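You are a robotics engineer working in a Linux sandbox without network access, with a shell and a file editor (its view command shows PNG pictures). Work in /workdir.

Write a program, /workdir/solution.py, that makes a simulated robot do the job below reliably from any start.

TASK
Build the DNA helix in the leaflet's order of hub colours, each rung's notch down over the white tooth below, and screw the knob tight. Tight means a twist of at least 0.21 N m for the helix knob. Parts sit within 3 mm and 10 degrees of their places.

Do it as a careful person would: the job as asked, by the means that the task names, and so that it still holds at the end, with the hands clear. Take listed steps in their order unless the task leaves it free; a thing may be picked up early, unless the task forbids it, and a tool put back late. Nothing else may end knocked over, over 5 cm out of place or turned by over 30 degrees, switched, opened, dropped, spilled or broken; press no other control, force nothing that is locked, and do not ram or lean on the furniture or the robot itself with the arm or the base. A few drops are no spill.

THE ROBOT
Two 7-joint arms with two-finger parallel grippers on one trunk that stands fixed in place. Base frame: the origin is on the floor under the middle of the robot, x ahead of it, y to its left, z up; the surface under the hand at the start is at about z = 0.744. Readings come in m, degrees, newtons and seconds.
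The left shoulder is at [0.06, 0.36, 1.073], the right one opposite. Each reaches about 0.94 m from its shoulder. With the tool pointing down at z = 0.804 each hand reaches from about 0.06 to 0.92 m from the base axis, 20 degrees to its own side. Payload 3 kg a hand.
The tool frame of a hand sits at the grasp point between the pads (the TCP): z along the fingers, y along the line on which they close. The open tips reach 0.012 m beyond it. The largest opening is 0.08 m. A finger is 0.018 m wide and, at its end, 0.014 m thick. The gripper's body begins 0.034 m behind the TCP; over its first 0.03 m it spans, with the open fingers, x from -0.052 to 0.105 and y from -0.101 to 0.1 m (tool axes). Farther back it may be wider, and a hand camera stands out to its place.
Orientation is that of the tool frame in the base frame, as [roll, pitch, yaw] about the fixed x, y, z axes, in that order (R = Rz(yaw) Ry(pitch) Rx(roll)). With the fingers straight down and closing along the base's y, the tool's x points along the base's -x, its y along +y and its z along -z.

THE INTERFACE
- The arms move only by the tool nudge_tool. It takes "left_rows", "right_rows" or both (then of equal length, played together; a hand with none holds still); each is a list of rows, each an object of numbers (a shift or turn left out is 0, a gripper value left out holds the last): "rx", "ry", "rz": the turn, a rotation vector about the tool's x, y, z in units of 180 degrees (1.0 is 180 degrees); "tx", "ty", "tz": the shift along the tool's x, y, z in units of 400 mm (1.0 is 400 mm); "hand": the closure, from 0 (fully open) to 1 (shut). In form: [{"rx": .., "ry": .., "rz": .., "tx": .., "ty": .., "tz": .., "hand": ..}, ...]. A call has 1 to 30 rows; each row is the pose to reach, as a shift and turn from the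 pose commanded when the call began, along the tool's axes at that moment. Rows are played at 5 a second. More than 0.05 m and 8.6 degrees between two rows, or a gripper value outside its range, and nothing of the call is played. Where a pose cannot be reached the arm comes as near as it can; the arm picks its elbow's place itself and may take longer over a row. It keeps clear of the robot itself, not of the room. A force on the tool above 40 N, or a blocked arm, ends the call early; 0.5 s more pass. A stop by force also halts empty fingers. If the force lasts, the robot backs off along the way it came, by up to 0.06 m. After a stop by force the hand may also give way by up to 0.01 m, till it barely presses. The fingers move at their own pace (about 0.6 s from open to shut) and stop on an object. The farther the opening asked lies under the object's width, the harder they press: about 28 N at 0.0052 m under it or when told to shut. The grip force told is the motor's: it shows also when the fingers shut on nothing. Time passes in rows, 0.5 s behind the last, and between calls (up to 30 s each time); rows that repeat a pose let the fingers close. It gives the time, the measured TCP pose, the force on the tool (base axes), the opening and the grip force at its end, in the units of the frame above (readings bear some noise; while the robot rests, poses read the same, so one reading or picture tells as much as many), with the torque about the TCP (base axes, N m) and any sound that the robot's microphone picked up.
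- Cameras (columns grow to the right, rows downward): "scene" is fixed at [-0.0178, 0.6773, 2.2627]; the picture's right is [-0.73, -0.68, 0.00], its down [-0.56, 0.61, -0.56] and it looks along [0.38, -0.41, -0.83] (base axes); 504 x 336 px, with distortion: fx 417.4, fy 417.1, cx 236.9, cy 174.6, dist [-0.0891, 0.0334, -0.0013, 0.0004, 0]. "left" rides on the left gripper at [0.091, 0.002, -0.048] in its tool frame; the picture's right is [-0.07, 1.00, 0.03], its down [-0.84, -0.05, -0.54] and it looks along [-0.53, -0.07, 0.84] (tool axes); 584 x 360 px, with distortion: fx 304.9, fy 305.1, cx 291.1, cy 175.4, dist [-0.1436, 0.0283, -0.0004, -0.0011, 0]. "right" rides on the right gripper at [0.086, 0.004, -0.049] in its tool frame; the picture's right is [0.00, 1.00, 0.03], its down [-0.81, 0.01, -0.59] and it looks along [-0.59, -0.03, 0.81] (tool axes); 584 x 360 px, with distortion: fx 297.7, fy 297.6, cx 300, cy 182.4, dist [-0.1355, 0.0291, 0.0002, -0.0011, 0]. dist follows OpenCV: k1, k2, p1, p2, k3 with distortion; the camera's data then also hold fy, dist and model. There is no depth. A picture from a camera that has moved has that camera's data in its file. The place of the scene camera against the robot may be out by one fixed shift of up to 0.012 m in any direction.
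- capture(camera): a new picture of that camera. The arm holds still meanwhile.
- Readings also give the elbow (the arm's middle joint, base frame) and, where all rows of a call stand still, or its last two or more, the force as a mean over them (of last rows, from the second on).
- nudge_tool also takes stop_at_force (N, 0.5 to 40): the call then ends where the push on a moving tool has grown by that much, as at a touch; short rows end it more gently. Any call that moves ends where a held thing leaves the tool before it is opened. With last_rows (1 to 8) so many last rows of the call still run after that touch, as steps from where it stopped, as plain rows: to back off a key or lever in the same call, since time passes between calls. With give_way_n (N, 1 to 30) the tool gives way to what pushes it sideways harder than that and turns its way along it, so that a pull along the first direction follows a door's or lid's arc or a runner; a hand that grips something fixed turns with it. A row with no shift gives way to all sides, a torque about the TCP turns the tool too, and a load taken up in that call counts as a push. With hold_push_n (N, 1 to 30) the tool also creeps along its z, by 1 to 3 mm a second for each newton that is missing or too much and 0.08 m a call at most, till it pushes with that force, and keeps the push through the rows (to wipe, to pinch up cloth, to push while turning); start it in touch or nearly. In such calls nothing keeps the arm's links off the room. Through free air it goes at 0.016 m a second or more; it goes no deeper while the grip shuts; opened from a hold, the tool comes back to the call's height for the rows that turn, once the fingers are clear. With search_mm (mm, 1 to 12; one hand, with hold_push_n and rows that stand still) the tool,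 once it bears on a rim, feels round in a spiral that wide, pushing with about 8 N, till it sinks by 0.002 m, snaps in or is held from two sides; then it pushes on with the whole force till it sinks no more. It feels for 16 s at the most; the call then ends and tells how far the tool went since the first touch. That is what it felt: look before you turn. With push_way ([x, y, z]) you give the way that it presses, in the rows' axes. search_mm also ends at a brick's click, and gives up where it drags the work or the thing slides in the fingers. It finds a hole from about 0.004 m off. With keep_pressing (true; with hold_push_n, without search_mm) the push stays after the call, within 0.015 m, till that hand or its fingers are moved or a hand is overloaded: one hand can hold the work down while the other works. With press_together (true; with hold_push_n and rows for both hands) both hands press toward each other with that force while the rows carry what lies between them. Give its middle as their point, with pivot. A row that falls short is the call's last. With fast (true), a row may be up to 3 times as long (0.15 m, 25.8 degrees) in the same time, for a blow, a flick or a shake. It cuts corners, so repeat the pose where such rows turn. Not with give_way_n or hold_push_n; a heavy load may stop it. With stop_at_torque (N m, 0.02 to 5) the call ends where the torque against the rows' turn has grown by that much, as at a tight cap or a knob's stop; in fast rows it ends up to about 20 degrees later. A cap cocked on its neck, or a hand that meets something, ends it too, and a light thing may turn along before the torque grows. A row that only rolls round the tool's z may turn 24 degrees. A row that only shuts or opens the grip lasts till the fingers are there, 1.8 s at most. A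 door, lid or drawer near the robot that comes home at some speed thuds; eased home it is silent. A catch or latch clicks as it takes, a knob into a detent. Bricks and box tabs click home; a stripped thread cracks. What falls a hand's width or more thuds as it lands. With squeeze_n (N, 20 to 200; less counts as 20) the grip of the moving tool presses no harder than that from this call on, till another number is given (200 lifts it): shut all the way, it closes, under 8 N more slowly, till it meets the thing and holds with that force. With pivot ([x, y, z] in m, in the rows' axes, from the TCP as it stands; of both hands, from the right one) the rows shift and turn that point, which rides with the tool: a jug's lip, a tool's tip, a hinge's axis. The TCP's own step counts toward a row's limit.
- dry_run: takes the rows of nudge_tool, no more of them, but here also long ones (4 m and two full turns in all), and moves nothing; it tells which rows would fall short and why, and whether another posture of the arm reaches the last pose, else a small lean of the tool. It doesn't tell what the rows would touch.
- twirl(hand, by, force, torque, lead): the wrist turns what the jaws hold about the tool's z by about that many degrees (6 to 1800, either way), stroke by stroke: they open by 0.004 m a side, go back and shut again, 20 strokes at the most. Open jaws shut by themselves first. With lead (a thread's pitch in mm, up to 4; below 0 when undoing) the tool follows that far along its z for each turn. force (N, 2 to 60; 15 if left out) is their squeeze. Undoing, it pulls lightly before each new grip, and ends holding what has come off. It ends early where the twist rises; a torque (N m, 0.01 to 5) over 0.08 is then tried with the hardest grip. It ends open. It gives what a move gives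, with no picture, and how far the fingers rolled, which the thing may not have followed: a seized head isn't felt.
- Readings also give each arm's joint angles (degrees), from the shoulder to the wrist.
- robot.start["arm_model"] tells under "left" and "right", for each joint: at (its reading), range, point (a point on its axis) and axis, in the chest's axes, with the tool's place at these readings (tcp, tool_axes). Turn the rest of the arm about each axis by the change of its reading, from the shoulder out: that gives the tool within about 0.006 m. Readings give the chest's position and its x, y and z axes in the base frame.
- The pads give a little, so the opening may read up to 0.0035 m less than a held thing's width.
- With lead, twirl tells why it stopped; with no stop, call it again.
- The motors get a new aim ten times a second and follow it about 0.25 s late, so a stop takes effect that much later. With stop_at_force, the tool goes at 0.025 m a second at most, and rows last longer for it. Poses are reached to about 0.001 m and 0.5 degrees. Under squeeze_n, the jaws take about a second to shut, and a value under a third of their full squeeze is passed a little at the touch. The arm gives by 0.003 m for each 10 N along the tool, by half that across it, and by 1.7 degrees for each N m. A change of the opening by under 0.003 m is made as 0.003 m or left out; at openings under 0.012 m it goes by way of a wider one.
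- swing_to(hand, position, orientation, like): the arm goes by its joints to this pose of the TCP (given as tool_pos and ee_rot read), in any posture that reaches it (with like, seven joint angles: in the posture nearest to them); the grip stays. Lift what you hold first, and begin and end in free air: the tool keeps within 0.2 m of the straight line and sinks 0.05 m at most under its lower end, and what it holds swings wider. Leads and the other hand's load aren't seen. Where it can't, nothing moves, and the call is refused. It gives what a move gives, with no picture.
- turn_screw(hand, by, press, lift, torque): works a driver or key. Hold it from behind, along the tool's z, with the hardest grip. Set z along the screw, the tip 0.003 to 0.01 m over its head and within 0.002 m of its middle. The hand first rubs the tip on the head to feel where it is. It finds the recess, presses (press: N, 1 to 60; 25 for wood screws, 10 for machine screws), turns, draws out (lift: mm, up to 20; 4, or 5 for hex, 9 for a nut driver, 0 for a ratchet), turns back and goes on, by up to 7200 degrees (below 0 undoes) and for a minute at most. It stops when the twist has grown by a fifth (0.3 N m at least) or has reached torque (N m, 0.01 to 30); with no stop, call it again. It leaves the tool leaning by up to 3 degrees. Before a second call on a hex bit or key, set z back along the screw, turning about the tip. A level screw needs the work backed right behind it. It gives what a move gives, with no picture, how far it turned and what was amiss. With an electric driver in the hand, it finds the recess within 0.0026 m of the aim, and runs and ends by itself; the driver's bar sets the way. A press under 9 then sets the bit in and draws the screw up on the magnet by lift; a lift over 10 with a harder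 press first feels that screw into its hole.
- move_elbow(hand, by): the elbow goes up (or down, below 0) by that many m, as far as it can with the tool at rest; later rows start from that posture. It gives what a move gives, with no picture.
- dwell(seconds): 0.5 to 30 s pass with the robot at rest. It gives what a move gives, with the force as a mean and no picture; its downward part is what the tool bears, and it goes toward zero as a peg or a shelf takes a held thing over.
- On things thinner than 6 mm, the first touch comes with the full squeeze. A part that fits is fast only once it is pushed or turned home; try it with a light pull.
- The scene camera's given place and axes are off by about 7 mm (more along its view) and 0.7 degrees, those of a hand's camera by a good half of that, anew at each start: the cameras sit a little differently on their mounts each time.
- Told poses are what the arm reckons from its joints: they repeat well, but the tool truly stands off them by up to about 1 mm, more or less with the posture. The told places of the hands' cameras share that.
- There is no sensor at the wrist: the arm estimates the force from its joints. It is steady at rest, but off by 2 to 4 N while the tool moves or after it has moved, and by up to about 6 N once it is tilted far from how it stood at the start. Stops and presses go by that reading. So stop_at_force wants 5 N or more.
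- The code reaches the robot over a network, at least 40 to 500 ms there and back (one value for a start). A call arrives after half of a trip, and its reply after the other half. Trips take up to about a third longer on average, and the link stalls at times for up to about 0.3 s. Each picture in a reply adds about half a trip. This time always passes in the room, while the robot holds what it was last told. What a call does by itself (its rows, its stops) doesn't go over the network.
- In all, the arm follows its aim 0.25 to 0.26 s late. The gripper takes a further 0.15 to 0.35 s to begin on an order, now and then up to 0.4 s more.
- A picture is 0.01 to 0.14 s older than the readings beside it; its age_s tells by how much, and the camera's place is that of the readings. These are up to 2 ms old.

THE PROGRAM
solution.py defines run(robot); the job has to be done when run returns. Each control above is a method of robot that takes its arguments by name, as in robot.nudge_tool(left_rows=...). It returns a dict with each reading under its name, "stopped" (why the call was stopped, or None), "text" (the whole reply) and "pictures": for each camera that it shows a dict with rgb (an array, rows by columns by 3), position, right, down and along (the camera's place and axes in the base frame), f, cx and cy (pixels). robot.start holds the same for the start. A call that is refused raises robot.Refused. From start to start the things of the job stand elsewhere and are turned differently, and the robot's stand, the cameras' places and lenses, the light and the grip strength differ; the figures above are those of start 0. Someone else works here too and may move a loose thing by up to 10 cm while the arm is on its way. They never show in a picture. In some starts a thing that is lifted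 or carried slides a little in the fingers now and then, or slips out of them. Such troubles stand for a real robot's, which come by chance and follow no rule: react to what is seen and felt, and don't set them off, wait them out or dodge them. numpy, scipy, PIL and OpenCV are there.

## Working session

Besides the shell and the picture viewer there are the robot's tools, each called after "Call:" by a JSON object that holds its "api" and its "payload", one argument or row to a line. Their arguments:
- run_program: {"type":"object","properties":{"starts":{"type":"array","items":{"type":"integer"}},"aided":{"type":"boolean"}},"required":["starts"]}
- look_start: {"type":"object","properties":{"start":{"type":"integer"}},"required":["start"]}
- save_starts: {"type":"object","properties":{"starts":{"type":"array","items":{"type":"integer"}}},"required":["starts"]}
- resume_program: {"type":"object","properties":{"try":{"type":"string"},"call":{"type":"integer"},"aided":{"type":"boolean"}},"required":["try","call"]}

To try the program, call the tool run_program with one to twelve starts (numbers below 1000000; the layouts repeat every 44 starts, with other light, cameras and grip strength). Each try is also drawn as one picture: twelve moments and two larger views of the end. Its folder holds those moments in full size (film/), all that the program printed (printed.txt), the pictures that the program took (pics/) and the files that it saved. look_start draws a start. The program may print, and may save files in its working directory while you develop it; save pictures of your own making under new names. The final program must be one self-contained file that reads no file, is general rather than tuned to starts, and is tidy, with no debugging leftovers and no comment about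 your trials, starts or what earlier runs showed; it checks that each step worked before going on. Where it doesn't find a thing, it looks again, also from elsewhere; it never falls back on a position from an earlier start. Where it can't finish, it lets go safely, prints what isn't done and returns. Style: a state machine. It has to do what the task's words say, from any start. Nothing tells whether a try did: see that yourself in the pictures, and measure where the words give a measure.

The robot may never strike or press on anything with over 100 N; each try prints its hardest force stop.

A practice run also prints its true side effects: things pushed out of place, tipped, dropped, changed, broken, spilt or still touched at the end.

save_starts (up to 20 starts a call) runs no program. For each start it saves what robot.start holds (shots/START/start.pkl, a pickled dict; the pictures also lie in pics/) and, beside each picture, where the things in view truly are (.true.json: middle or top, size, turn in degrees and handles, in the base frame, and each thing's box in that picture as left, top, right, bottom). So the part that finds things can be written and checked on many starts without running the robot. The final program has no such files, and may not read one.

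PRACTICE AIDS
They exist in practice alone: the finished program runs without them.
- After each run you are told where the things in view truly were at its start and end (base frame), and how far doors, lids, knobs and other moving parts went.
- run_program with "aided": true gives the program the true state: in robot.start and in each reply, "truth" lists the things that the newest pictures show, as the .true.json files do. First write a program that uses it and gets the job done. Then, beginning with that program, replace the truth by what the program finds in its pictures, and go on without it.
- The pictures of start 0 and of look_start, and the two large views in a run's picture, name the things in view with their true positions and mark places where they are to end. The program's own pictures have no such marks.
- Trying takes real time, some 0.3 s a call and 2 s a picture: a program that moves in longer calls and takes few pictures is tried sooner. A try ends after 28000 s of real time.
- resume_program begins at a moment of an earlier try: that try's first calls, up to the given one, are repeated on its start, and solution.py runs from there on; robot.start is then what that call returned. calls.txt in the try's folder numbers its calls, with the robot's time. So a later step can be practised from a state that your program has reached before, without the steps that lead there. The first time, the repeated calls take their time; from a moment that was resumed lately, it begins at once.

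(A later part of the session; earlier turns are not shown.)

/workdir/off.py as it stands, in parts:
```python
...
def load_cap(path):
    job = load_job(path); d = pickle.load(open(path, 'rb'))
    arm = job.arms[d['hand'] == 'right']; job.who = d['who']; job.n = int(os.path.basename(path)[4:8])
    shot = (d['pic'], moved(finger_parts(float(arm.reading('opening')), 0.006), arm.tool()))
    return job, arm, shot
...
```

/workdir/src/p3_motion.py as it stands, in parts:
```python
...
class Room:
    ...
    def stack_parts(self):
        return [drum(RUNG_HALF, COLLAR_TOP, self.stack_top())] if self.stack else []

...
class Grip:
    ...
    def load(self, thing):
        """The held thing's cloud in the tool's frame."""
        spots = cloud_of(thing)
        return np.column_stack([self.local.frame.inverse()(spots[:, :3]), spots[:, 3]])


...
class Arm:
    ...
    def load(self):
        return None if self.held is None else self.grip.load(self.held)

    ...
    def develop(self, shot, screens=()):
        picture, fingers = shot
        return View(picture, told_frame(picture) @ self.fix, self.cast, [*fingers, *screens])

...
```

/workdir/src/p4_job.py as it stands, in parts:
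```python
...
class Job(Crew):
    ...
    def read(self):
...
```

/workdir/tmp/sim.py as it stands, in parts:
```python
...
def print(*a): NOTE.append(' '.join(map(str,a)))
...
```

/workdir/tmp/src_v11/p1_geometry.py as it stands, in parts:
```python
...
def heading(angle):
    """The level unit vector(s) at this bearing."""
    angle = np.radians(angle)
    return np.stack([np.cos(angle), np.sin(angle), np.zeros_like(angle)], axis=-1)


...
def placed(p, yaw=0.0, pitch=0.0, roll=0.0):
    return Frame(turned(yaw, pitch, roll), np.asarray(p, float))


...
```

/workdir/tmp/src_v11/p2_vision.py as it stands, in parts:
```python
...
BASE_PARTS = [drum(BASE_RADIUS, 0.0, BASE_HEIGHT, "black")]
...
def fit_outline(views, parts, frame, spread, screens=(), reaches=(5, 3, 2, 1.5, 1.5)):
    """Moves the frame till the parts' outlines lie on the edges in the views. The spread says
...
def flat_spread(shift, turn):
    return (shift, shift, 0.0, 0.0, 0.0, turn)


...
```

Call:
{"api": "run_program", "payload": {
  "starts": [12,56,100,144,34,5798,41,4881,18],
  "aided": true
}}

```text
start 12: the program ran to its end; ended at 391 s after 194 calls; force stops 0; side effects: none; picture: runs/049_start12/film.png
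truly, at the start (base frame, m): helix stand middle [0.736, -0.063, 0.829], turned -90.0 degrees; helix rung middle [0.84, -0.234, 0.747], turned -51.0 degrees; helix rung middle [0.712, 0.096, 0.747], turned -96.0 degrees; helix rung middle [0.619, 0.247, 0.747], turned 78.0 degrees; helix rung middle [0.775, 0.149, 0.747], turned 81.0 degrees; helix rung middle [0.766, -0.245, 0.747], turned 103.0 degrees; helix rung middle [0.72, 0.266, 0.747], turned 133.0 degrees; helix rung middle [0.74, -0.393, 0.747], turned 64.0 degrees; helix rung middle [0.824, -0.366, 0.747], turned 102.0 degrees; helix rung middle [0.707, -0.263, 0.747], turned 113.0 degrees; helix rung middle [0.633, 0.088, 0.747], turned -92.0 degrees; helix knob middle [0.901, -0.437, 0.748], turned -47.0 degrees; right rung tray middle [0.789, -0.322, 0.742], turned -78.0 degrees; left rung tray middle [0.696, 0.18, 0.742], turned -79.0 degrees
truly, at the end (base frame, m): helix stand middle [0.736, -0.063, 0.829], turned -90.0 degrees; helix rung middle [0.84, -0.234, 0.747], turned -51.0 degrees; helix rung middle [0.712, 0.096, 0.747], turned -96.0 degrees; helix rung middle [0.619, 0.247, 0.747], turned 78.0 degrees; helix rung middle [0.775, 0.149, 0.747], turned 81.0 degrees; helix rung middle [0.766, -0.245, 0.747], turned 103.0 degrees; helix rung middle [0.72, 0.266, 0.747], turned 133.0 degrees; helix rung middle [0.74, -0.393, 0.747], turned 64.0 degrees; helix rung middle [0.824, -0.366, 0.747], turned 102.0 degrees; helix rung middle [0.707, -0.263, 0.747], turned 113.0 degrees; helix rung middle [0.633, 0.088, 0.747], turned -92.0 degrees; helix knob middle [0.553, -0.069, 0.744], turned -17.0 degrees; left rung tray middle [0.696, 0.18, 0.742], turned -79.0 degrees; right rung tray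 middle [0.789, -0.322, 0.742], turned -78.0 degrees; helix leaflet middle [1.003, -0.065, 0.866], turned -84.0 degrees
[88] The leaflet's order: red, blue, green, yellow, yellow, red, green, blue, red, yellow
[136] plan (3.67, 20.0, 0.05, 0.0)
[150] picked True 0.0303 [0.901, -0.436, 0.798] yaw -47.0 tilt 0 z [0.788, 0.809] [0.789, -0.322, 0.742] yaw -78.0 tilt 0 z [0.734, 0.75]
[172] plan (-1.0, 0.0, 0.05, 0.0)
[186] picked True 0.0311 [0.552, -0.071, 0.794] yaw 33.0 tilt 0 z [0.784, 0.805] [0.789, -0.322, 0.742] yaw -78.0 tilt 0 z [0.734, 0.75]
calls 194 clock 390.9

start 56: the program ran to its end; ended at 281 s after 204 calls; force stops 0; side effects: none; picture: runs/049_start56/film.png
truly, at the start (base frame, m): helix stand middle [0.736, -0.063, 0.829], turned -90.0 degrees; helix rung middle [0.84, -0.234, 0.747], turned -51.0 degrees; helix rung middle [0.712, 0.096, 0.747], turned -96.0 degrees; helix rung middle [0.619, 0.247, 0.747], turned 78.0 degrees; helix rung middle [0.775, 0.149, 0.747], turned 81.0 degrees; helix rung middle [0.766, -0.245, 0.747], turned 103.0 degrees; helix rung middle [0.72, 0.266, 0.747], turned 133.0 degrees; helix rung middle [0.74, -0.393, 0.747], turned 64.0 degrees; helix rung middle [0.824, -0.366, 0.747], turned 102.0 degrees; helix rung middle [0.707, -0.263, 0.747], turned 113.0 degrees; helix rung middle [0.633, 0.088, 0.747], turned -92.0 degrees; helix knob middle [0.901, -0.437, 0.748], turned -47.0 degrees; left rung tray middle [0.696, 0.18, 0.742], turned -79.0 degrees; right rung tray middle [0.789, -0.322, 0.742], turned -78.0 degrees
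truly, at the end (base frame, m): helix stand middle [0.736, -0.063, 0.829], turned -90.0 degrees; helix rung middle [0.84, -0.234, 0.747], turned -51.0 degrees; helix rung middle [0.712, 0.096, 0.747], turned -96.0 degrees; helix rung middle [0.619, 0.247, 0.747], turned 78.0 degrees; helix rung middle [0.775, 0.149, 0.747], turned 81.0 degrees; helix rung middle [0.766, -0.245, 0.747], turned 103.0 degrees; helix rung middle [0.72, 0.266, 0.747], turned 133.0 degrees; helix rung middle [0.74, -0.393, 0.747], turned 64.0 degrees; helix rung middle [0.824, -0.366, 0.747], turned 102.0 degrees; helix rung middle [0.707, -0.263, 0.747], turned 113.0 degrees; helix rung middle [0.633, 0.088, 0.747], turned -92.0 degrees; helix knob middle [0.55, -0.069, 0.744], turned -23.0 degrees; left rung tray middle [0.696, 0.18, 0.742], turned -79.0 degrees; right rung tray middle [0.789, -0.322, 0.742], turned -78.0 degrees; helix leaflet middle [1.003, -0.065, 0.866], turned -84.0 degrees
[102] The leaflet's order: red, blue, green, yellow, yellow, red, green, blue, red, yellow
[150] plan (3.67, 20.0, 0.05, 0.0)
[162] picked True 0.0302 [0.901, -0.436, 0.798] yaw -47.0 tilt 0 z [0.787, 0.808] [0.789, -0.322, 0.742] yaw -78.0 tilt 0 z [0.734, 0.75]
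[184] plan (-1.0, 0.0, 0.05, 0.0)
[196] picked True 0.0311 [0.551, -0.069, 0.794] yaw 27.0 tilt 0 z [0.783, 0.804] [0.789, -0.322, 0.742] yaw -78.0 tilt 0 z [0.734, 0.75]
calls 204 clock 281.4

start 100: the program ran to its end; ended at 260 s after 194 calls; force stops 0; side effects: none; picture: runs/049_start100/film.png
truly, at the start (base frame, m): helix stand middle [0.736, -0.063, 0.829], turned -90.0 degrees; helix rung middle [0.84, -0.234, 0.747], turned -51.0 degrees; helix rung middle [0.712, 0.096, 0.747], turned -96.0 degrees; helix rung middle [0.619, 0.247, 0.747], turned 78.0 degrees; helix rung middle [0.775, 0.149, 0.747], turned 81.0 degrees; helix rung middle [0.766, -0.245, 0.747], turned 103.0 degrees; helix rung middle [0.72, 0.266, 0.747], turned 133.0 degrees; helix rung middle [0.74, -0.393, 0.747], turned 64.0 degrees; helix rung middle [0.824, -0.366, 0.747], turned 102.0 degrees; helix rung middle [0.707, -0.263, 0.747], turned 113.0 degrees; helix rung middle [0.633, 0.088, 0.747], turned -92.0 degrees; helix knob middle [0.901, -0.437, 0.748], turned -47.0 degrees; left rung tray middle [0.696, 0.18, 0.742], turned -79.0 degrees
truly, at the end (base frame, m): helix stand middle [0.736, -0.063, 0.829], turned -90.0 degrees; helix rung middle [0.84, -0.234, 0.747], turned -51.0 degrees; helix rung middle [0.712, 0.096, 0.747], turned -96.0 degrees; helix rung middle [0.619, 0.247, 0.747], turned 78.0 degrees; helix rung middle [0.775, 0.149, 0.747], turned 81.0 degrees; helix rung middle [0.766, -0.245, 0.747], turned 103.0 degrees; helix rung middle [0.72, 0.266, 0.747], turned 133.0 degrees; helix rung middle [0.74, -0.393, 0.747], turned 64.0 degrees; helix rung middle [0.824, -0.366, 0.747], turned 102.0 degrees; helix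 rung middle [0.707, -0.263, 0.747], turned 113.0 degrees; helix rung middle [0.633, 0.088, 0.747], turned -92.0 degrees; helix knob middle [0.549, -0.074, 0.744], turned -17.0 degrees; left rung tray middle [0.696, 0.18, 0.742], turned -79.0 degrees; right rung tray middle [0.789, -0.322, 0.742], turned -78.0 degrees; helix leaflet middle [1.003, -0.065, 0.866], turned -84.0 degrees
[88] The leaflet's order: red, blue, green, yellow, yellow, red, green, blue, red, yellow
[134] plan (3.67, 20.0, 0.05, 0.0)
[149] picked True 0.0303 [0.901, -0.436, 0.798] yaw -47.0 tilt 0 z [0.787, 0.808] [0.789, -0.322, 0.742] yaw -78.0 tilt 0 z [0.734, 0.75]
[172] plan (-1.0, 0.0, 0.05, 0.0)
[186] picked True 0.0311 [0.55, -0.072, 0.794] yaw 33.0 tilt 0 z [0.784, 0.805] [0.789, -0.322, 0.742] yaw -78.0 tilt 0 z [0.734, 0.75]
calls 194 clock 259.7

start 144: the program ran to its end; ended at 375 s after 225 calls; force stops 1, the hardest at 68 N; side effects: none; picture: runs/049_start144/film.png
truly, at the start (base frame, m): helix stand middle [0.736, -0.063, 0.829], turned -90.0 degrees; helix rung middle [0.84, -0.234, 0.747], turned -51.0 degrees; helix rung middle [0.712, 0.096, 0.747], turned -96.0 degrees; helix rung middle [0.619, 0.247, 0.747], turned 78.0 degrees; helix rung middle [0.775, 0.149, 0.747], turned 81.0 degrees; helix rung middle [0.766, -0.245, 0.747], turned 103.0 degrees; helix rung middle [0.72, 0.266, 0.747], turned 133.0 degrees; helix rung middle [0.74, -0.393, 0.747], turned 64.0 degrees; helix rung middle [0.824, -0.366, 0.747], turned 102.0 degrees; helix rung middle [0.707, -0.263, 0.747], turned 113.0 degrees; helix rung middle [0.633, 0.088, 0.747], turned -92.0 degrees; helix knob middle [0.901, -0.437, 0.748], turned -47.0 degrees;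 right rung tray middle [0.789, -0.322, 0.742], turned -78.0 degrees; left rung tray middle [0.696, 0.18, 0.742], turned -79.0 degrees
truly, at the end (base frame, m): helix stand middle [0.66, -0.092, 0.829], turned -60.0 degrees; helix rung middle [0.84, -0.234, 0.747], turned -51.0 degrees; helix rung middle [0.712, 0.096, 0.747], turned -96.0 degrees; helix rung middle [0.619, 0.247, 0.747], turned 78.0 degrees; helix rung middle [0.775, 0.149, 0.747], turned 81.0 degrees; helix rung middle [0.766, -0.245, 0.747], turned 103.0 degrees; helix rung middle [0.72, 0.266, 0.747], turned 133.0 degrees; helix rung middle [0.74, -0.393, 0.747], turned 64.0 degrees; helix rung middle [0.824, -0.366, 0.747], turned 102.0 degrees; helix rung middle [0.707, -0.263, 0.747], turned 113.0 degrees; helix rung middle [0.633, 0.088, 0.747], turned -92.0 degrees; helix knob middle [0.505, 0.001, 0.744], turned 60.0 degrees; left rung tray middle [0.696, 0.18, 0.742], turned -79.0 degrees; right rung tray middle [0.789, -0.322, 0.742], turned -78.0 degrees
[88] The leaflet's order: red, blue, green, yellow, yellow, red, green, blue, red, yellow
[102] MEASURE_STAND: the left arm was stopped: stopped in row 10 (left hand): the force on the tool passed its limit at 68 N (the readings are from after the stop); the commanded pose is now the measured one
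[155] plan (3.67, 20.0, 0.05, 0.0)
[167] picked True 0.0304 [0.902, -0.437, 0.798] yaw -47.0 tilt 0 z [0.787, 0.808] [0.789, -0.322, 0.742] yaw -78.0 tilt 0 z [0.734, 0.75]
[168] trouble the right arm was stopped: stopped in row 24 (right hand): the held thing left the tool; the commanded pose is now the measured one
[203] plan (-1.0, 0.0, 0.05, 0.0)
[217] picked True 0.0311 [0.497, -0.143, 0.794] yaw -1.0 tilt 0 z [0.783, 0.804] [0.789, -0.322, 0.742] yaw -78.0 tilt 0 z [0.734, 0.75]
calls 225 clock 374.5

start 34: the program ran to its end; ended at 262 s after 190 calls; force stops 0; side effects: none; picture: runs/049_start34/film.png
truly, at the start (base frame, m): helix stand middle [0.59, -0.068, 0.829], turned -165.0 degrees; helix rung middle [0.739, 0.226, 0.747], turned 160.0 degrees; helix rung middle [0.641, 0.26, 0.747], turned 58.0 degrees; helix rung middle [0.58, -0.261, 0.747], turned 85.0 degrees; helix rung middle [0.619, -0.401, 0.747], turned 107.0 degrees; helix rung middle [0.71, 0.056, 0.747], turned -114.0 degrees; helix rung middle [0.648, -0.254, 0.747], turned 77.0 degrees; helix rung middle [0.555, -0.398, 0.747], turned -91.0 degrees; helix rung middle [0.639, 0.106, 0.747], turned -126.0 degrees; helix rung middle [0.716, -0.269, 0.747], turned 89.0 degrees; helix rung middle [0.591, 0.131, 0.747], turned 55.0 degrees; helix knob middle [0.73, -0.457, 0.748], turned -176.0 degrees; left rung tray middle [0.678, 0.166, 0.742], turned -115.0 degrees; right rung tray middle [0.639, -0.334, 0.742], turned -91.0 degrees; helix leaflet middle [0.901, -0.104, 0.866], turned -98.0 degrees
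truly, at the end (base frame, m): helix stand middle [0.59, -0.068, 0.829], turned -165.0 degrees; helix rung middle [0.739, 0.226, 0.747], turned 160.0 degrees; helix rung middle [0.641, 0.26, 0.747], turned 58.0 degrees; helix rung middle [0.58, -0.261, 0.747], turned 85.0 degrees; helix rung middle [0.619, -0.401, 0.747], turned 107.0 degrees; helix rung middle [0.71, 0.056, 0.747], turned -114.0 degrees; helix rung middle [0.648, -0.254, 0.747], turned 77.0 degrees; helix rung middle [0.555, -0.398, 0.747], turned -91.0 degrees; helix rung middle [0.639, 0.106, 0.747], turned -126.0 degrees; helix rung middle [0.716, -0.269, 0.747], turned 89.0 degrees; helix rung middle [0.591, 0.131, 0.747], turned 55.0 degrees; helix knob middle [0.421, 0.002, 0.744], turned 140.0 degrees; left rung tray middle [0.678, 0.166, 0.742], turned -115.0 degrees; right rung tray middle [0.639, -0.334, 0.742], turned -91.0 degrees
[88] The leaflet's order: red, blue, green, yellow, yellow, red, green, blue, red, yellow
[134] plan (1.0, 0.0, 0.05, 0.0)
[148] picked True 0.0304 [0.73, -0.456, 0.798] yaw -175.0 tilt 0 z [0.788, 0.809] [0.639, -0.334, 0.742] yaw -91.0 tilt 0 z [0.734, 0.75]
[168] plan (-1.0, 0.0, 0.05, 0.0)
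[182] picked True 0.0315 [0.422, 0.002, 0.794] yaw 105.0 tilt 0 z [0.784, 0.805] [0.639, -0.334, 0.742] yaw -91.0 tilt 0 z [0.734, 0.75]
calls 190 clock 261.8

start 5798: the program ran to its end; ended at 290 s after 207 calls; force stops 0; side effects: none; picture: runs/049_start5798/film.png
truly, at the start (base frame, m): helix stand middle [0.59, -0.068, 0.829], turned -165.0 degrees; helix rung middle [0.739, 0.226, 0.747], turned 160.0 degrees; helix rung middle [0.641, 0.26, 0.747], turned 58.0 degrees; helix rung middle [0.58, -0.261, 0.747], turned 85.0 degrees; helix rung middle [0.619, -0.401, 0.747], turned 107.0 degrees; helix rung middle [0.71, 0.056, 0.747], turned -114.0 degrees; helix rung middle [0.648, -0.254, 0.747], turned 77.0 degrees; helix rung middle [0.555, -0.398, 0.747], turned -91.0 degrees; helix rung middle [0.639, 0.106, 0.747], turned -126.0 degrees; helix rung middle [0.716, -0.269, 0.747], turned 89.0 degrees; helix rung middle [0.591, 0.131, 0.747], turned 55.0 degrees; helix knob middle [0.73, -0.457, 0.748], turned -176.0 degrees; right rung tray middle [0.639, -0.334, 0.742], turned -91.0 degrees
truly, at the end (base frame, m): helix stand middle [0.59, -0.068, 0.829], turned -165.0 degrees; helix rung middle [0.739, 0.226, 0.747], turned 160.0 degrees; helix rung middle [0.641, 0.26, 0.747], turned 58.0 degrees; helix rung middle [0.58, -0.261, 0.747], turned 85.0 degrees; helix rung middle [0.619, -0.401, 0.747], turned 107.0 degrees; helix rung middle [0.71, 0.056, 0.747], turned -114.0 degrees; helix rung middle [0.648, -0.254, 0.747], turned 77.0 degrees; helix rung middle [0.555, -0.398, 0.747], turned -91.0 degrees; helix rung middle [0.639, 0.106, 0.747], turned -126.0 degrees; helix rung middle [0.716, -0.269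, 0.747], turned 89.0 degrees; helix rung middle [0.591, 0.131, 0.747], turned 55.0 degrees; helix knob middle [0.423, 0.007, 0.744], turned -170.0 degrees; left rung tray middle [0.678, 0.166, 0.742], turned -115.0 degrees; right rung tray middle [0.639, -0.334, 0.742], turned -91.0 degrees
[88] The leaflet's order: red, blue, green, yellow, yellow, red, green, blue, red, yellow
[133] plan (1.0, 0.0, 0.05, 0.0)
[141] picked False 0.0499 [0.67, -0.382, 0.748] yaw -175.0 tilt 0 z [0.738, 0.759] [0.639, -0.334, 0.742] yaw -91.0 tilt 0 z [0.734, 0.75]
[156] trouble the knob is not where it was
[186] plan (-1.0, 0.0, 0.05, 0.0)
[199] picked True 0.0308 [0.669, -0.381, 0.798] yaw -175.0 tilt 0 z [0.787, 0.808] [0.639, -0.334, 0.742] yaw -91.0 tilt 0 z [0.734, 0.75]
calls 207 clock 290.1

start 41: the program ran to its end; ended at 269 s after 193 calls; force stops 0; side effects: none; picture: runs/049_start41/film.png
truly, at the start (base frame, m): helix stand middle [0.685, -0.051, 0.845], turned -94.0 degrees; helix rung middle [0.699, -0.226, 0.763], turned 86.0 degrees; helix rung middle [0.693, 0.301, 0.763], turned 62.0 degrees; helix rung middle [0.691, 0.142, 0.763], turned 110.0 degrees; helix rung middle [0.665, -0.385, 0.763], turned -77.0 degrees; helix rung middle [0.759, 0.151, 0.763], turned -68.0 degrees; helix rung middle [0.634, 0.141, 0.763], turned 108.0 degrees; helix rung middle [0.641, -0.248, 0.763], turned 80.0 degrees; helix rung middle [0.6, 0.277, 0.763], turned 98.0 degrees; helix rung middle [0.768, -0.238, 0.763], turned 105.0 degrees; helix rung middle [0.724, -0.381, 0.763], turned -85.0 degrees; helix knob middle [0.809, -0.421, 0.764], turned -19.0 degrees; left rung tray middle [0.672, 0.215, 0.758], turned -76.0 degrees; right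 rung tray middle [0.716, -0.294, 0.758], turned -84.0 degrees
truly, at the end (base frame, m): helix stand middle [0.685, -0.051, 0.845], turned -94.0 degrees; helix rung middle [0.699, -0.226, 0.763], turned 86.0 degrees; helix rung middle [0.693, 0.301, 0.763], turned 62.0 degrees; helix rung middle [0.691, 0.142, 0.763], turned 110.0 degrees; helix rung middle [0.665, -0.385, 0.763], turned -77.0 degrees; helix rung middle [0.759, 0.151, 0.763], turned -68.0 degrees; helix rung middle [0.634, 0.141, 0.763], turned 108.0 degrees; helix rung middle [0.641, -0.248, 0.763], turned 80.0 degrees; helix rung middle [0.6, 0.277, 0.763], turned 98.0 degrees; helix rung middle [0.768, -0.238, 0.763], turned 105.0 degrees; helix rung middle [0.724, -0.381, 0.763], turned -85.0 degrees; helix knob middle [0.521, -0.052, 0.76], turned -2.0 degrees; left rung tray middle [0.672, 0.215, 0.758], turned -76.0 degrees; right rung tray middle [0.716, -0.294, 0.758], turned -84.0 degrees; helix leaflet middle [0.973, -0.048, 0.883], turned -84.0 degrees
[88] The leaflet's order: red, blue, green, yellow, yellow, red, green, blue, red, yellow
[133] plan (1.0, 0.0, 0.05, 0.0)
[147] picked True 0.0309 [0.809, -0.421, 0.814] yaw -19.0 tilt 0 z [0.804, 0.825] [0.716, -0.294, 0.758] yaw -84.0 tilt 0 z [0.75, 0.766]
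[169] plan (-1.0, 0.0, 0.05, 0.0)
[185] picked True 0.0313 [0.521, -0.052, 0.81] yaw -40.0 tilt 0 z [0.8, 0.821] [0.716, -0.294, 0.758] yaw -84.0 tilt 0 z [0.75, 0.766]
calls 193 clock 269.4

start 4881: the program ran to its end; ended at 274 s after 194 calls; force stops 0; side effects: none; picture: runs/049_start4881/film.png
truly, at the start (base frame, m): helix stand middle [0.685, -0.051, 0.845], turned -94.0 degrees; helix rung middle [0.699, -0.226, 0.763], turned 86.0 degrees; helix rung middle [0.693, 0.301, 0.763], turned 62.0 degrees; helix rung middle [0.691, 0.142, 0.763], turned 110.0 degrees; helix rung middle [0.665, -0.385, 0.763], turned -77.0 degrees; helix rung middle [0.759, 0.151, 0.763], turned -68.0 degrees; helix rung middle [0.634, 0.141, 0.763], turned 108.0 degrees; helix rung middle [0.641, -0.248, 0.763], turned 80.0 degrees; helix rung middle [0.6, 0.277, 0.763], turned 98.0 degrees; helix rung middle [0.768, -0.238, 0.763], turned 105.0 degrees; helix rung middle [0.724, -0.381, 0.763], turned -85.0 degrees; helix knob middle [0.809, -0.421, 0.764], turned -19.0 degrees; right rung tray middle [0.716, -0.294, 0.758], turned -84.0 degrees; left rung tray middle [0.672, 0.215, 0.758], turned -76.0 degrees
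truly, at the end (base frame, m): helix stand middle [0.685, -0.051, 0.845], turned -94.0 degrees; helix rung middle [0.699, -0.226, 0.763], turned 86.0 degrees; helix rung middle [0.693, 0.301, 0.763], turned 62.0 degrees; helix rung middle [0.691, 0.142, 0.763], turned 110.0 degrees; helix rung middle [0.665, -0.385, 0.763], turned -77.0 degrees; helix rung middle [0.759, 0.151, 0.763], turned -68.0 degrees; helix rung middle [0.634, 0.141, 0.763], turned 108.0 degrees; helix rung middle [0.641, -0.248, 0.763], turned 80.0 degrees; helix rung middle [0.6, 0.277, 0.763], turned 98.0 degrees; helix rung middle [0.768, -0.238, 0.763], turned 105.0 degrees; helix rung middle [0.724, -0.381, 0.763], turned -85.0 degrees; helix knob middle [0.519, -0.052, 0.76], turned 0.0 degrees; left rung tray middle [0.672, 0.215, 0.758], turned -76.0 degrees; right rung tray middle [0.716, -0.294, 0.758], turned -84.0 degrees; helix leaflet middle [0.973, -0.048, 0.883], turned -84.0 degrees
[88] The leaflet's order: red, blue, green, yellow, yellow, red, green, blue, red, yellow
[135] plan (1.0, 0.0, 0.05, 0.0)
[148] picked True 0.0306 [0.809, -0.42, 0.812] yaw -18.0 tilt 0 z [0.801, 0.822] [0.716, -0.294, 0.758] yaw -84.0 tilt 0 z [0.75, 0.766]
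[171] plan (-1.0, 0.0, 0.05, 0.0)
[186] picked True 0.031 [0.519, -0.05, 0.81] yaw -38.0 tilt 0 z [0.8, 0.821] [0.716, -0.294, 0.758] yaw -84.0 tilt 0 z [0.75, 0.766]
calls 194 clock 273.9

start 18: the program ran to its end; ended at 211 s after 156 calls; force stops 0; side effects: none; picture: runs/049_start18/film.png
truly, at the start (base frame, m): helix stand middle [0.666, -0.02, 0.834], turned 96.0 degrees; helix rung middle [0.665, 0.169, 0.752], turned -109.0 degrees; helix rung middle [0.606, -0.177, 0.752], turned -115.0 degrees; helix rung middle [0.741, -0.233, 0.752], turned 90.0 degrees; helix rung middle [0.744, 0.17, 0.752], turned -80.0 degrees; helix rung middle [0.686, 0.311, 0.752], turned 81.0 degrees; helix rung middle [0.812, 0.161, 0.752], turned -103.0 degrees; helix rung middle [0.559, -0.32, 0.752], turned 71.0 degrees; helix rung middle [0.765, 0.337, 0.752], turned 86.0 degrees; helix rung middle [0.667, -0.201, 0.752], turned -105.0 degrees; helix rung middle [0.628, -0.344, 0.752], turned 59.0 degrees; helix knob middle [0.717, -0.392, 0.753], turned 118.0 degrees; left rung tray middle [0.754, 0.245, 0.747], turned -98.0 degrees; right rung tray middle [0.661, -0.268, 0.747], turned -107.0 degrees
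truly, at the end (base frame, m): helix stand middle [0.666, -0.02, 0.834], turned 96.0 degrees; helix rung middle [0.665, 0.169, 0.752], turned -109.0 degrees; helix rung middle [0.606, -0.177, 0.752], turned -115.0 degrees; helix rung middle [0.741, -0.233, 0.752], turned 90.0 degrees; helix rung middle [0.744, 0.17, 0.752], turned -80.0 degrees; helix rung middle [0.686, 0.311, 0.752], turned 81.0 degrees; helix rung middle [0.812, 0.161, 0.752], turned -103.0 degrees; helix rung middle [0.559, -0.32, 0.752], turned 71.0 degrees; helix rung middle [0.765, 0.337, 0.752], turned 86.0 degrees; helix rung middle [0.667, -0.201, 0.752], turned -105.0 degrees; helix rung middle [0.628, -0.344, 0.752], turned 59.0 degrees; helix knob middle [0.517, 0.067, 0.749], turned -179.0 degrees; left rung tray middle [0.754, 0.245, 0.747], turned -98.0 degrees; right rung tray middle [0.661, -0.268, 0.747], turned -107.0 degrees
[88] The leaflet's order: red, blue, green, yellow, yellow, red, green, blue, red, yellow
[134] plan (-1.0, 0.0, 0.05, 0.0)
[148] picked True 0.0313 [0.717, -0.392, 0.803] yaw 118.0 tilt 0 z [0.793, 0.814] [0.661, -0.268, 0.747] yaw -107.0 tilt 0 z [0.739, 0.755]
calls 156 clock 211.1
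```

```bash
cd /workdir; awk '{n=substr($1,2)+0} n>=86 && n<=125' runs/049_start144/log.txt | cut -c1-260; python3 - <<'E'
import pickle,glob
for f in sorted(glob.glob('/workdir/runs/049_start144/cap_0*.pkl'))[-36:]:
    d=pickle.load(open(f,'rb')); print(f[-32:],[(t['centre'],t['yaw'],t['tilt']) for t in d['truth'] if t['name']=='helix stand'])
E
```

```text
[86 146s]     nudge r 5 {} [0.8512, -0.1557, 1.1168] [179.9, 32.3, -166.6] F [-0.5, 0.1, -0.8] T [-0.38, 0.2, 0.02] op 0.0801 J [18, 33, -4, 76, 2, 39, 0]  
[87 148s]     nudge r 1 {} [0.8511, -0.1557, 1.1169] [179.9, 32.3, -166.6] F [-0.6, -0.2, -0.9] T [-0.36, 0.18, 0.03] op 0.0801 J [18, 33, -4, 76, 2, 39, 0]  
[88 148s]   capture right 26
[88 148s] header ('rbgyyrgbry', array([ 1.0439, -0.0625,  0.9885]))
[88 148s] PRINT The leaflet's order: red, blue, green, yellow, yellow, red, green, blue, red, yellow
[88 148s] STATE survey level 0
[89 151s]     nudge l 10 {} [0.5594, 0.1697, 1.1081] [179.9, -17.9, -180.0] F [-0.7, 1.4, 0.8] T [-0.27, 0.14, -0.05] op 0.0801 J [18, 7, 1, 102, 6, 88, 18]  
[90 152s]     nudge l 1 {} [0.5593, 0.1699, 1.1088] [180.0, -17.8, -180.0] F [-1.0, 0.8, 0.8] T [-0.21, 0.1, -0.24] op 0.0801 J [18, 7, 1, 102, 6, 88, 18]  
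[91 152s]   capture left 27
[92 154s]     nudge l 4 {} [0.6393, 0.1703, 1.1086] [-179.9, -3.0, 180.0] F [-0.2, 0.7, -0.2] T [-0.26, -0.03, -0.06] op 0.0801 J [18, 11, 0, 98, 1, 74, 18]  
[93 155s]     nudge l 1 {} [0.6394, 0.1703, 1.109] [-179.9, -2.9, 180.0] F [-0.2, 1.3, -0.5] T [-0.29, 0.03, -0.11] op 0.0801 J [18, 11, 0, 98, 1, 74, 18]  
[94 155s]   capture left 28
[95 158s]     nudge r 10 {} [0.5595, -0.3004, 1.109] [179.8, -17.8, -179.8] F [0.2, -0.7, -0.6] T [0.12, 0.14, 0.02] op 0.0801 J [14, 2, -8, 108, 2, 88, 5]  
[96 159s]     nudge r 1 {} [0.5596, -0.3002, 1.1088] [179.8, -17.8, -179.8] F [0.4, -0.8, -0.6] T [0.13, 0.17, 0.02] op 0.0801 J [14, 2, -8, 108, 2, 88, 5]  
[97 159s]   capture right 29
[98 162s]     nudge r 4 {} [0.6395, -0.2996, 1.109] [-180.0, -2.7, -179.7] F [0.6, -0.4, 0.6] T [0.03, 0.17, -0.05] op 0.0801 J [14, 6, -8, 104, 1, 72, 5]  
[99 162s]     nudge r 1 {} [0.6394, -0.2998, 1.1089] [-180.0, -2.7, -179.7] F [0.6, -0.3, 0.4] T [0.03, 0.17, -0.02] op 0.0801 J [14, 6, -8, 104, 1, 72, 5]  
[100 162s]   capture right 30
[100 162s] stock True 10 rungs 2 trays; stand [ 0.736  -0.0635  0.734 ] knob [ 0.9027 -0.4371  0.738 ] true [0.901, -0.437, 0.748] yaw -47.0 tilt 0 z [0.738, 0.759]
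[100 162s] STATE measure_stand level 0
[101 169s]     nudge r 9 {} [0.3796, -0.4503, 1.0631] [179.9, 0.1, -179.8] F [0.6, -0.4, -1.7] T [0.01, 0.16, 0.02] op 0.0801 J [2, -41, -17, 156, -12, 64, -6]  
[102 172s]     nudge l 10 {} [0.6728, -0.0487, 0.944] [-177.4, 9.6, -172.6] F [-0.5, 1.4, 1.9] T [-0.25, 0.08, -0.19] op 0.078 J [32, 36, 2, 87, -8, 48, 46] STOP stopped in row 10 (left hand): the force on the tool passed its limit at 68 N (the reading 
[102 172s] PRINT MEASURE_STAND: the left arm was stopped: stopped in row 10 (left hand): the force on the tool passed its limit at 68 N (the readings are from after the stop); the commanded pose is now the measured one
[102 172s] STATE recover level 0
[103 173s]     nudge l 2 {'stop_at_force': 8.0} [0.6729, -0.0481, 0.9405] [-177.9, 9.4, -172.7] F [0.2, -0.5, 0.4] T [-0.02, 0.1, -0.13] op 0.077 J [33, 36, 2, 87, -8, 48, 46]  
[104 174s]     nudge r 2 {'stop_at_force': 8.0} [0.38, -0.4502, 1.0631] [179.9, 0.0, -179.8] F [0.4, 0.8, -1.8] T [-0.22, 0.07, -0.05] op 0.0801 J [2, -41, -17, 156, -12, 64, -6]  
[105 178s]     nudge l 16 {} [0.3782, 0.4485, 1.0624] [179.8, -0.2, -179.7] F [0.4, 0.5, 0.7] T [-0.15, 0.05, -0.22] op 0.077 J [4, -41, -18, 156, -14, 65, -4]  
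[105 178s] STATE survey level 0
[106 181s]     nudge l 10 {} [0.5597, 0.1689, 1.1062] [179.8, -17.9, -179.7] F [-0.7, 0.9, -0.8] T [-0.31, 0.01, -0.11] op 0.077 J [20, 7, -2, 102, 6, 88, 18]  
[107 182s]     nudge l 1 {} [0.5594, 0.1697, 1.1064] [179.8, -17.9, -179.6] F [-1.3, 0.9, -0.3] T [-0.29, -0.04, -0.13] op 0.077 J [20, 7, -2, 102, 6, 88, 18]  
[108 182s]   capture left 31
[109 184s]     nudge l 4 {} [0.6397, 0.1697, 1.1067] [179.8, -3.1, -179.7] F [-1.0, 1.3, -0.7] T [-0.31, -0.04, -0.01] op 0.077 J [20, 12, -2, 98, 1, 74, 18]  
[110 185s]     nudge l 1 {} [0.6396, 0.1697, 1.1066] [179.7, -3.1, -179.7] F [-1.0, 1.3, -0.9] T [-0.3, -0.03, -0.01] op 0.077 J [20, 11, -2, 98, 1, 74, 18]  
[111 185s]   capture left 32
[112 188s]     nudge r 7 {} [0.5602, -0.2999, 1.1084] [-179.9, -17.8, 179.7] F [0.6, -1.0, -1.0] T [-0.07, 0.06, -0.17] op 0.0801 J [13, 2, -7, 108, 2, 88, 6]  
[113 189s]     nudge r 1 {} [0.56, -0.3002, 1.1084] [-179.9, -17.8, 179.7] F [0.6, -1.1, -1.2] T [-0.05, 0.07, -0.16] op 0.0801 J [13, 2, -7, 108, 2, 88, 6]  
[114 189s]   capture right 33
[115 191s]     nudge r 4 {} [0.6399, -0.3006, 1.1091] [179.9, -3.2, 179.8] F [0.7, -0.9, -1.4] T [-0.05, 0.35, 0.11] op 0.0801 J [13, 7, -7, 104, 1, 73, 5]  
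[116 192s]     nudge r 1 {} [0.6399, -0.3006, 1.1092] [179.9, -3.2, 179.8] F [1.0, -1.0, -1.3] T [-0.03, 0.38, 0.1] op 0.0801 J [13, 7, -7, 104, 1, 73, 5]  
[117 192s]   capture right 34
[117 192s] stock True 10 rungs 2 trays; stand [ 0.6606 -0.0923  0.734 ] knob [ 0.9026 -0.4372  0.738 ] true [0.901, -0.437, 0.748] yaw -47.0 tilt 0 z [0.738, 0.759]
[117 192s] STATE measure_stand level 0
[118 199s]     nudge r 9 {} [0.3797, -0.4498, 1.0643] [-179.9, -0.1, 179.9] F [-0.6, -1.0, -0.4] T [0.14, -0.03, 0.01] op 0.0801 J [2, -41, -16, 156, -12, 64, -6]  
[119 202s]     nudge l 10 {} [0.5979, -0.0909, 0.8927] [179.6, 9.9, -176.9] F [0.3, 0.4, 0.4] T [-0.16, 0.12, -0.16] op 0.077 J [42, 35, -1, 97, -10, 42, 52]  
[120 203s]     nudge l 2 {} [0.5979, -0.0907, 0.8928] [179.7, 9.9, -176.9] F [0.2, 0.4, 0.2] T [-0.16, 0.11, -0.15] op 0.077 J [42, 35, -1, 97, -10, 42, 52]  
[121 204s]     nudge l 2 {} [0.5979, -0.092, 0.8966] [-180.0, 10.2, -176.8] F [-0.2, 2.0, 0.2] T [-0.25, 0.03, -0.13] op 0.077 J [42, 35, -1, 97, -10, 41, 52]  
[122 205s]     nudge l 1 {} [0.5979, -0.0919, 0.8967] [-180.0, 10.2, -176.8] F [-0.2, 1.8, 0.1] T [-0.24, 0.03, -0.13] op 0.077 J [42, 35, -1, 97, -10, 41, 52]  
[123 205s]   capture left 35
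[124 208s]     nudge l 9 {} [0.6249, -0.0403, 0.897] [-180.0, 10.1, 128.0] F [0.0, 0.1, 0.3] T [-0.18, -0.04, -0.21] op 0.077 J [20, 34, 16, 102, -9, 36, -12]  
[125 209s]     nudge l 1 {} [0.6248, -0.0405, 0.8968] [180.0, 10.1, 128.1] F [0.3, -0.1, 0.3] T [-0.17, -0.02, -0.21] op 0.077 J [20, 34, 16, 102, -9, 36, -12]  
tart144/cap_0072_survey_left.pkl [([0.736, -0.063, 0.829], -90.0, 0)]
tart144/cap_0075_survey_left.pkl [([0.736, -0.063, 0.829], -90.0, 0)]
art144/cap_0078_survey_right.pkl [([0.736, -0.063, 0.829], -90.0, 0)]
art144/cap_0081_survey_right.pkl [([0.736, -0.063, 0.829], -90.0, 0)]
start144/cap_0085_read_right.pkl [([0.736, -0.063, 0.829], -90.0, 0)]
start144/cap_0088_read_right.pkl [([0.736, -0.063, 0.829], -90.0, 0)]
tart144/cap_0091_survey_left.pkl [([0.736, -0.063, 0.829], -90.0, 0)]
tart144/cap_0094_survey_left.pkl [([0.736, -0.063, 0.829], -90.0, 0)]
art144/cap_0097_survey_right.pkl [([0.736, -0.063, 0.829], -90.0, 0)]
art144/cap_0100_survey_right.pkl [([0.736, -0.063, 0.829], -90.0, 0)]
tart144/cap_0108_survey_left.pkl [([0.66, -0.092, 0.829], -60.0, 0)]
tart144/cap_0111_survey_left.pkl [([0.66, -0.092, 0.829], -60.0, 0)]
art144/cap_0114_survey_right.pkl [([0.66, -0.092, 0.829], -60.0, 0)]
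art144/cap_0117_survey_right.pkl [([0.66, -0.092, 0.829], -60.0, 0)]
/cap_0123_measure_stand_left.pkl [([0.66, -0.092, 0.829], -60.0, 0)]
/cap_0126_measure_stand_left.pkl [([0.66, -0.092, 0.829], -60.0, 0)]
/cap_0130_measure_stand_left.pkl [([0.66, -0.092, 0.829], -60.0, 0)]
cap_0134_measure_stand_right.pkl [([0.66, -0.092, 0.829], -60.0, 0)]
cap_0138_measure_stand_right.pkl [([0.66, -0.092, 0.829], -60.0, 0)]
cap_0142_measure_stand_right.pkl [([0.66, -0.092, 0.829], -60.0, 0)]
tart144/cap_0145_fetch_right.pkl [([0.66, -0.092, 0.829], -60.0, 0)]
tart144/cap_0148_fetch_right.pkl [([0.66, -0.092, 0.829], -60.0, 0)]
tart144/cap_0152_fetch_right.pkl [([0.66, -0.092, 0.829], -60.0, 0)]
tart144/cap_0155_fetch_right.pkl [([0.66, -0.092, 0.829], -60.0, 0)]
tart144/cap_0160_fetch_right.pkl [([0.66, -0.092, 0.829], -60.0, 0)]
tart144/cap_0167_fetch_right.pkl [([0.66, -0.092, 0.829], -60.0, 0)]
tart144/cap_0179_survey_left.pkl [([0.66, -0.092, 0.829], -60.0, 0)]
tart144/cap_0182_survey_left.pkl [([0.66, -0.092, 0.829], -60.0, 0)]
art144/cap_0187_survey_right.pkl [([0.66, -0.092, 0.829], -60.0, 0)]
art144/cap_0190_survey_right.pkl [([0.66, -0.092, 0.829], -60.0, 0)]
tart144/cap_0193_fetch_right.pkl [([0.66, -0.092, 0.829], -60.0, 0)]
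tart144/cap_0196_fetch_right.pkl [([0.66, -0.092, 0.829], -60.0, 0)]
tart144/cap_0200_fetch_right.pkl [([0.66, -0.092, 0.829], -60.0, 0)]
tart144/cap_0203_fetch_right.pkl [([0.66, -0.092, 0.829], -60.0, 0)]
start144/cap_0210_fetch_left.pkl [([0.66, -0.092, 0.829], -60.0, 0)]
start144/cap_0217_fetch_left.pkl [([0.66, -0.092, 0.829], -60.0, 0)]
```

View /workdir/runs/049_start144/film.png

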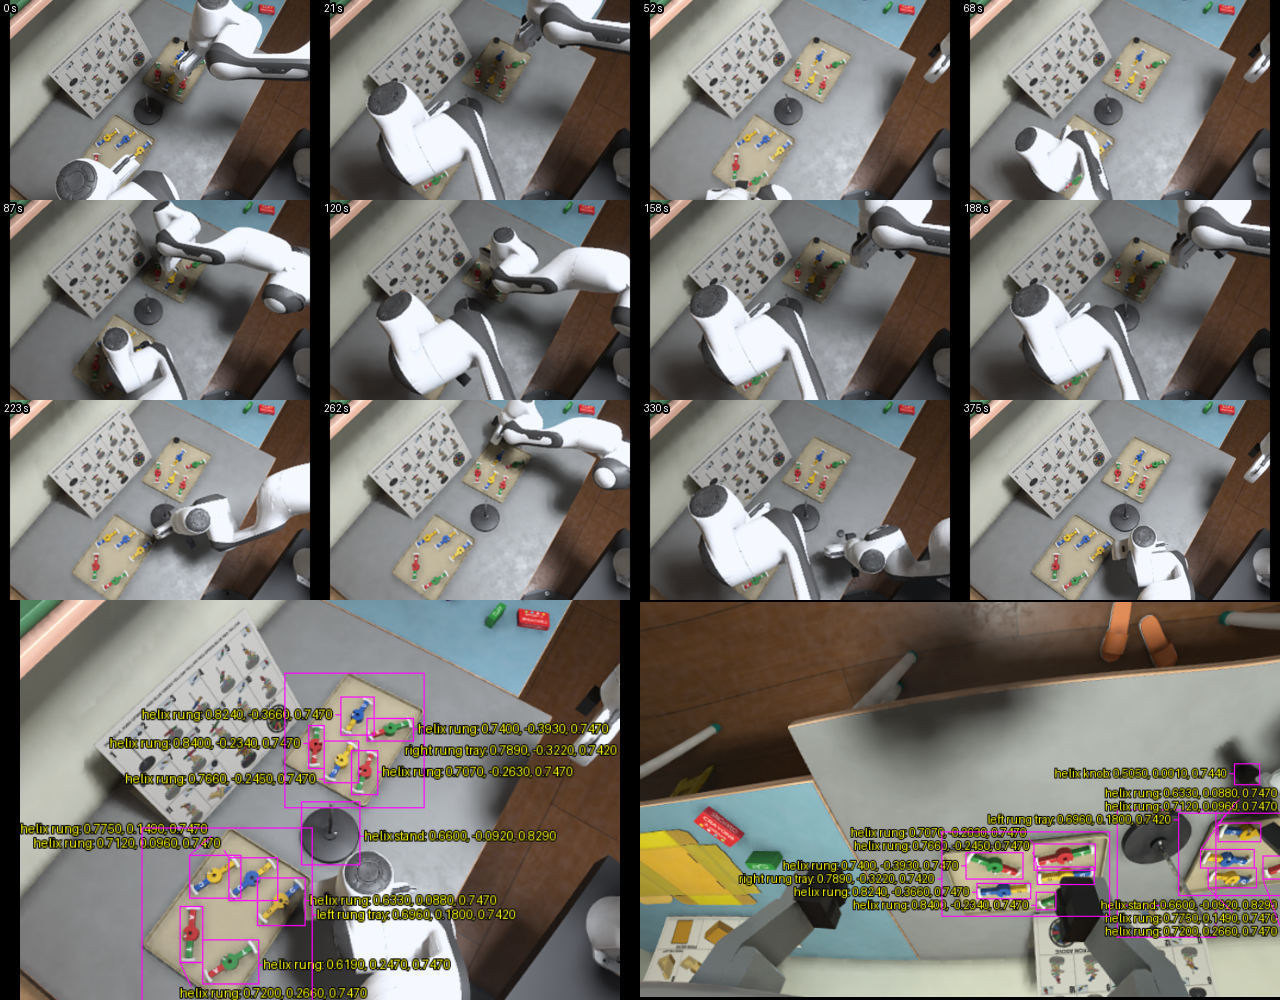

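```bash
cd /workdir; python3 - <<'E'
import glob,re,numpy as np
n=0
for f in sorted(glob.glob('runs/*/log.txt')):
    last=None; state=''; hist=[]; seen=False
    for l in open(f):
        if 'STATE' in l or 'PRINT' in l: hist.append(l.strip()[:110])
        m=re.search(r'stock .*stand \[\s*([-\d.]+)\s+([-\d.]+)',l)
        if m:
            seen=True
            p=np.array([float(m[1]),float(m[2])])
            if last is not None and np.linalg.norm(p-last)>0.02: print(f,last,p,'\n    ','\n     '.join(hist[-5:]))
            last=p
    n+=seen
print(n)
E
grep -h "passed its limit" runs/0[2-4]*/printed.txt | cut -c1-130 | sort | uniq -c | sort -rn | head -30
```

```text
runs/021_start2/log.txt [ 0.6514 -0.044 ] [ 0.5857 -0.0468] 
     [84 126s] STATE survey level 0
     [97 143s] STATE measure_stand level 0
     [120 178s] PRINT MEASURE_STAND: the stand is not where it was
     [120 178s] STATE recover level 0
     [123 184s] STATE survey level 0
runs/021_start3/log.txt [0.7473 0.0526] [0.6962 0.0689] 
     [968 1648s] STATE check_knob level 10
     [986 1674s] PRINT knob 0.11555555555555555 225 [-0.0003  0.0013  0.0074]
     [986 1674s] PRINT CHECK_KNOB: the knob is not on the rod
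     [986 1674s] STATE recover level 10
     [991 1687s] STATE survey level 10
runs/035_start38/log.txt [0.7256 0.0065] [ 0.8179 -0.0189] 
     [88 144s] STATE survey level 0
     [100 158s] STATE measure_stand level 0
     [120 193s] PRINT MEASURE_STAND: the stand is not where it was
     [120 193s] STATE recover level 0
     [123 200s] STATE survey level 0
runs/044_start34/log.txt [ 0.5854 -0.0728] [0.5477 0.0211] 
     [1522 2334s] STATE fetch level 10
     [1553 2382s] STATE align level 10
     [1559 2395s] PRINT ALIGN: the knob has slid in the fingers
     [1559 2395s] STATE recover level 10
     [1572 2422s] STATE survey level 10
runs/049_start144/log.txt [ 0.736  -0.0635] [ 0.6606 -0.0923] 
     [88 148s] STATE survey level 0
     [100 162s] STATE measure_stand level 0
     [102 172s] PRINT MEASURE_STAND: the left arm was stopped: stopped in row 10 (left hand): the force on the tool
     [102 172s] STATE recover level 0
     [105 178s] STATE survey level 0
78
      1 [102] MEASURE_STAND: the left arm was stopped: stopped in row 10 (left hand): the force on the tool passed its limit at 68 N (the 
```

```bash
cd /workdir; cat > tmp/standviews.py <<'E'
exec(open('/workdir/off.py').read())
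from multiprocessing import Pool
def one(f):
    d=pickle.load(open(f,'rb'))
    if 'views_of' not in d['who']: return None
    job,arm,shot=load_cap(f); R=job.room; v=arm.develop(shot)
    out=[]
    rng=np.random.default_rng(job.n)
    for shift in (0.0,0.03,0.08):
        fr=placed(R.stand.p+heading(rng.uniform(0,360))*shift)
        b=fit_outline([v],BASE_PARTS+R.stack_parts(),fr,flat_spread(0.002,0.0)); out+=[b.support,b.seen]
    return f[14:],len(R.stack),out
if __name__=='__main__':
    fs=[f for b in ('035','039','042','049') for s in ('measure_stand','check_rung') for f in sorted(glob.glob(f'/workdir/runs/{b}_*/cap_*_{s}_*.pkl'))]
    with Pool(2) as P: rs=[r for r in P.map(one,fs) if r]
    A=np.array([r[2] for r in rs]); print(len(A))
    for k in range(3):
        ok=A[:,2*k+1]>70; print(ok.mean().round(2),np.percentile(A[ok,2*k],[0,1,2,5,25,50,75,95,99,100]).round(2))
    for r in sorted(rs,key=lambda r:r[2][0])[:16]: print(r[0],r[1],np.round(r[2][:2],2))
E
python3 tmp/standviews.py; cat runs/047_start5283/printed.txt | cut -c1-200
```

```text
807
0.99 [0.01 0.4  0.49 0.56 0.7  0.78 0.85 0.92 0.96 0.98]
0.97 [0.   0.01 0.02 0.03 0.07 0.11 0.17 0.25 0.32 0.44]
0.86 [0.   0.01 0.02 0.02 0.06 0.1  0.14 0.22 0.27 0.38]
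035_start38/cap_0113_measure_stand_right.pkl 0 [  0.01 194.  ]
035_start38/cap_0106_measure_stand_left.pkl 0 [  0.01 261.  ]
035_start38/cap_0109_measure_stand_left.pkl 0 [  0.02 262.  ]
035_start38/cap_0120_measure_stand_right.pkl 0 [  0.02 191.  ]
035_start38/cap_0116_measure_stand_right.pkl 0 [  0.02 194.  ]
035_start38/cap_0103_measure_stand_left.pkl 0 [  0.02 260.  ]
042_start34/cap_0602_check_rung_right.pkl 3 [  0.34 120.  ]
042_start4833/cap_0302_check_rung_right.pkl 1 [  0.34 122.  ]
035_start99/cap_0310_check_rung_right.pkl 2 [  0.4 136. ]
042_start34/cap_0642_check_rung_right.pkl 3 [  0.41 121.  ]
042_start34/cap_0496_check_rung_right.pkl 3 [  0.42 120.  ]
042_start4403/cap_0109_measure_stand_left.pkl 0 [  0.45 234.  ]
035_start43/cap_0317_check_rung_right.pkl 2 [  0.46 156.  ]
039_start180/cap_0189_check_rung_left.pkl 0 [  0.48 250.  ]
039_start34/cap_0519_check_rung_right.pkl 4 [  0.48 116.  ]
042_start34/cap_0454_check_rung_right.pkl 3 [  0.48 120.  ]
The leaflet's order: red, blue, green, yellow, yellow, red, green, blue, red, yellow
FETCH: the right arm was stopped: stopped in row 5 (right hand): the held thing left the tool; the commanded pose is now the measured one
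FETCH: the blue rung did not come into the hand
FETCH: the blue rung did not come into the hand
FETCH: the red rung did not come into the hand
The helix is built, and the knob took a twist of 0.34 N m.
```

```bash
cd /workdir; python3 - <<'E'
import glob,json
from PIL import Image, ImageDraw
d='runs/047_start5283'
caps=[l.split() for l in open(d+'/calls.txt') if 'capture' in l]
fs=sorted([f for f in glob.glob(d+'/pics/*.png') if not f.split('/')[-1].startswith('000')],key=lambda f:int(f.split('/')[-1].split('_')[0]))
z=[json.load(open(f[:-4]+'.json'))['position'][2] for f in fs]
starts=[i for i in range(34,len(fs)) if z[i]>1.16 and z[i-1]<1.16]
print([(caps[i][:2]) for i in starts])
W,H=467,288
m=Image.new('RGB',(W*4,H*len(starts)))
for r,i in enumerate(starts):
    for c,j in enumerate((i-3,i-2,i-1,i+4)):
        im=Image.open(fs[j]).convert('RGB').rotate(180).resize((W,H)); ImageDraw.Draw(im).text((4,4),f"call {caps[j][0]} {caps[j][1]}",fill=(255,0,255)); m.paste(im,(c*W,r*H))
    a,b=int(caps[i-1][0]),int(caps[i][0])
    print(' '.join(l.split()[0]+':'+l.split()[1]+l.split()[3][0] for l in open(d+'/calls.txt') if a<=int(l.split()[0])<=b))
m.save('tmp/w4.png')
E
```

```text
[['315', '623.0'], ['611', '1200.2'], ['657', '1283.2'], ['801', '1565.0']]
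301:596.9c 302:598.6n 303:601.7n 304:603.4n 305:604.6n 306:606.4n 307:607.8n 308:609.5n 309:610.7n 310:612.1n 311:616.3n 312:618.1m 313:621.3n 314:622.5n 315:623.0c
596:1171.9c 597:1173.6n 598:1175.0n 599:1176.5n 600:1179.6n 601:1181.5n 602:1182.7n 603:1184.4n 604:1185.6n 605:1187.8n 606:1189.3n 607:1190.7n 608:1195.1n 609:1198.3n 610:1199.6n 611:1200.2c
644:1258.2c 645:1260.0n 646:1263.0n 647:1264.7n 648:1265.8n 649:1267.4n 650:1268.7n 651:1270.9n 652:1272.3n 653:1273.8n 654:1278.2n 655:1281.5n 656:1282.7n 657:1283.2c
792:1548.2c 793:1549.8n 794:1551.3n 795:1555.4n 796:1558.4n 797:1559.8m 798:1562.0n 799:1563.3n 800:1564.5n 801:1565.0c
```

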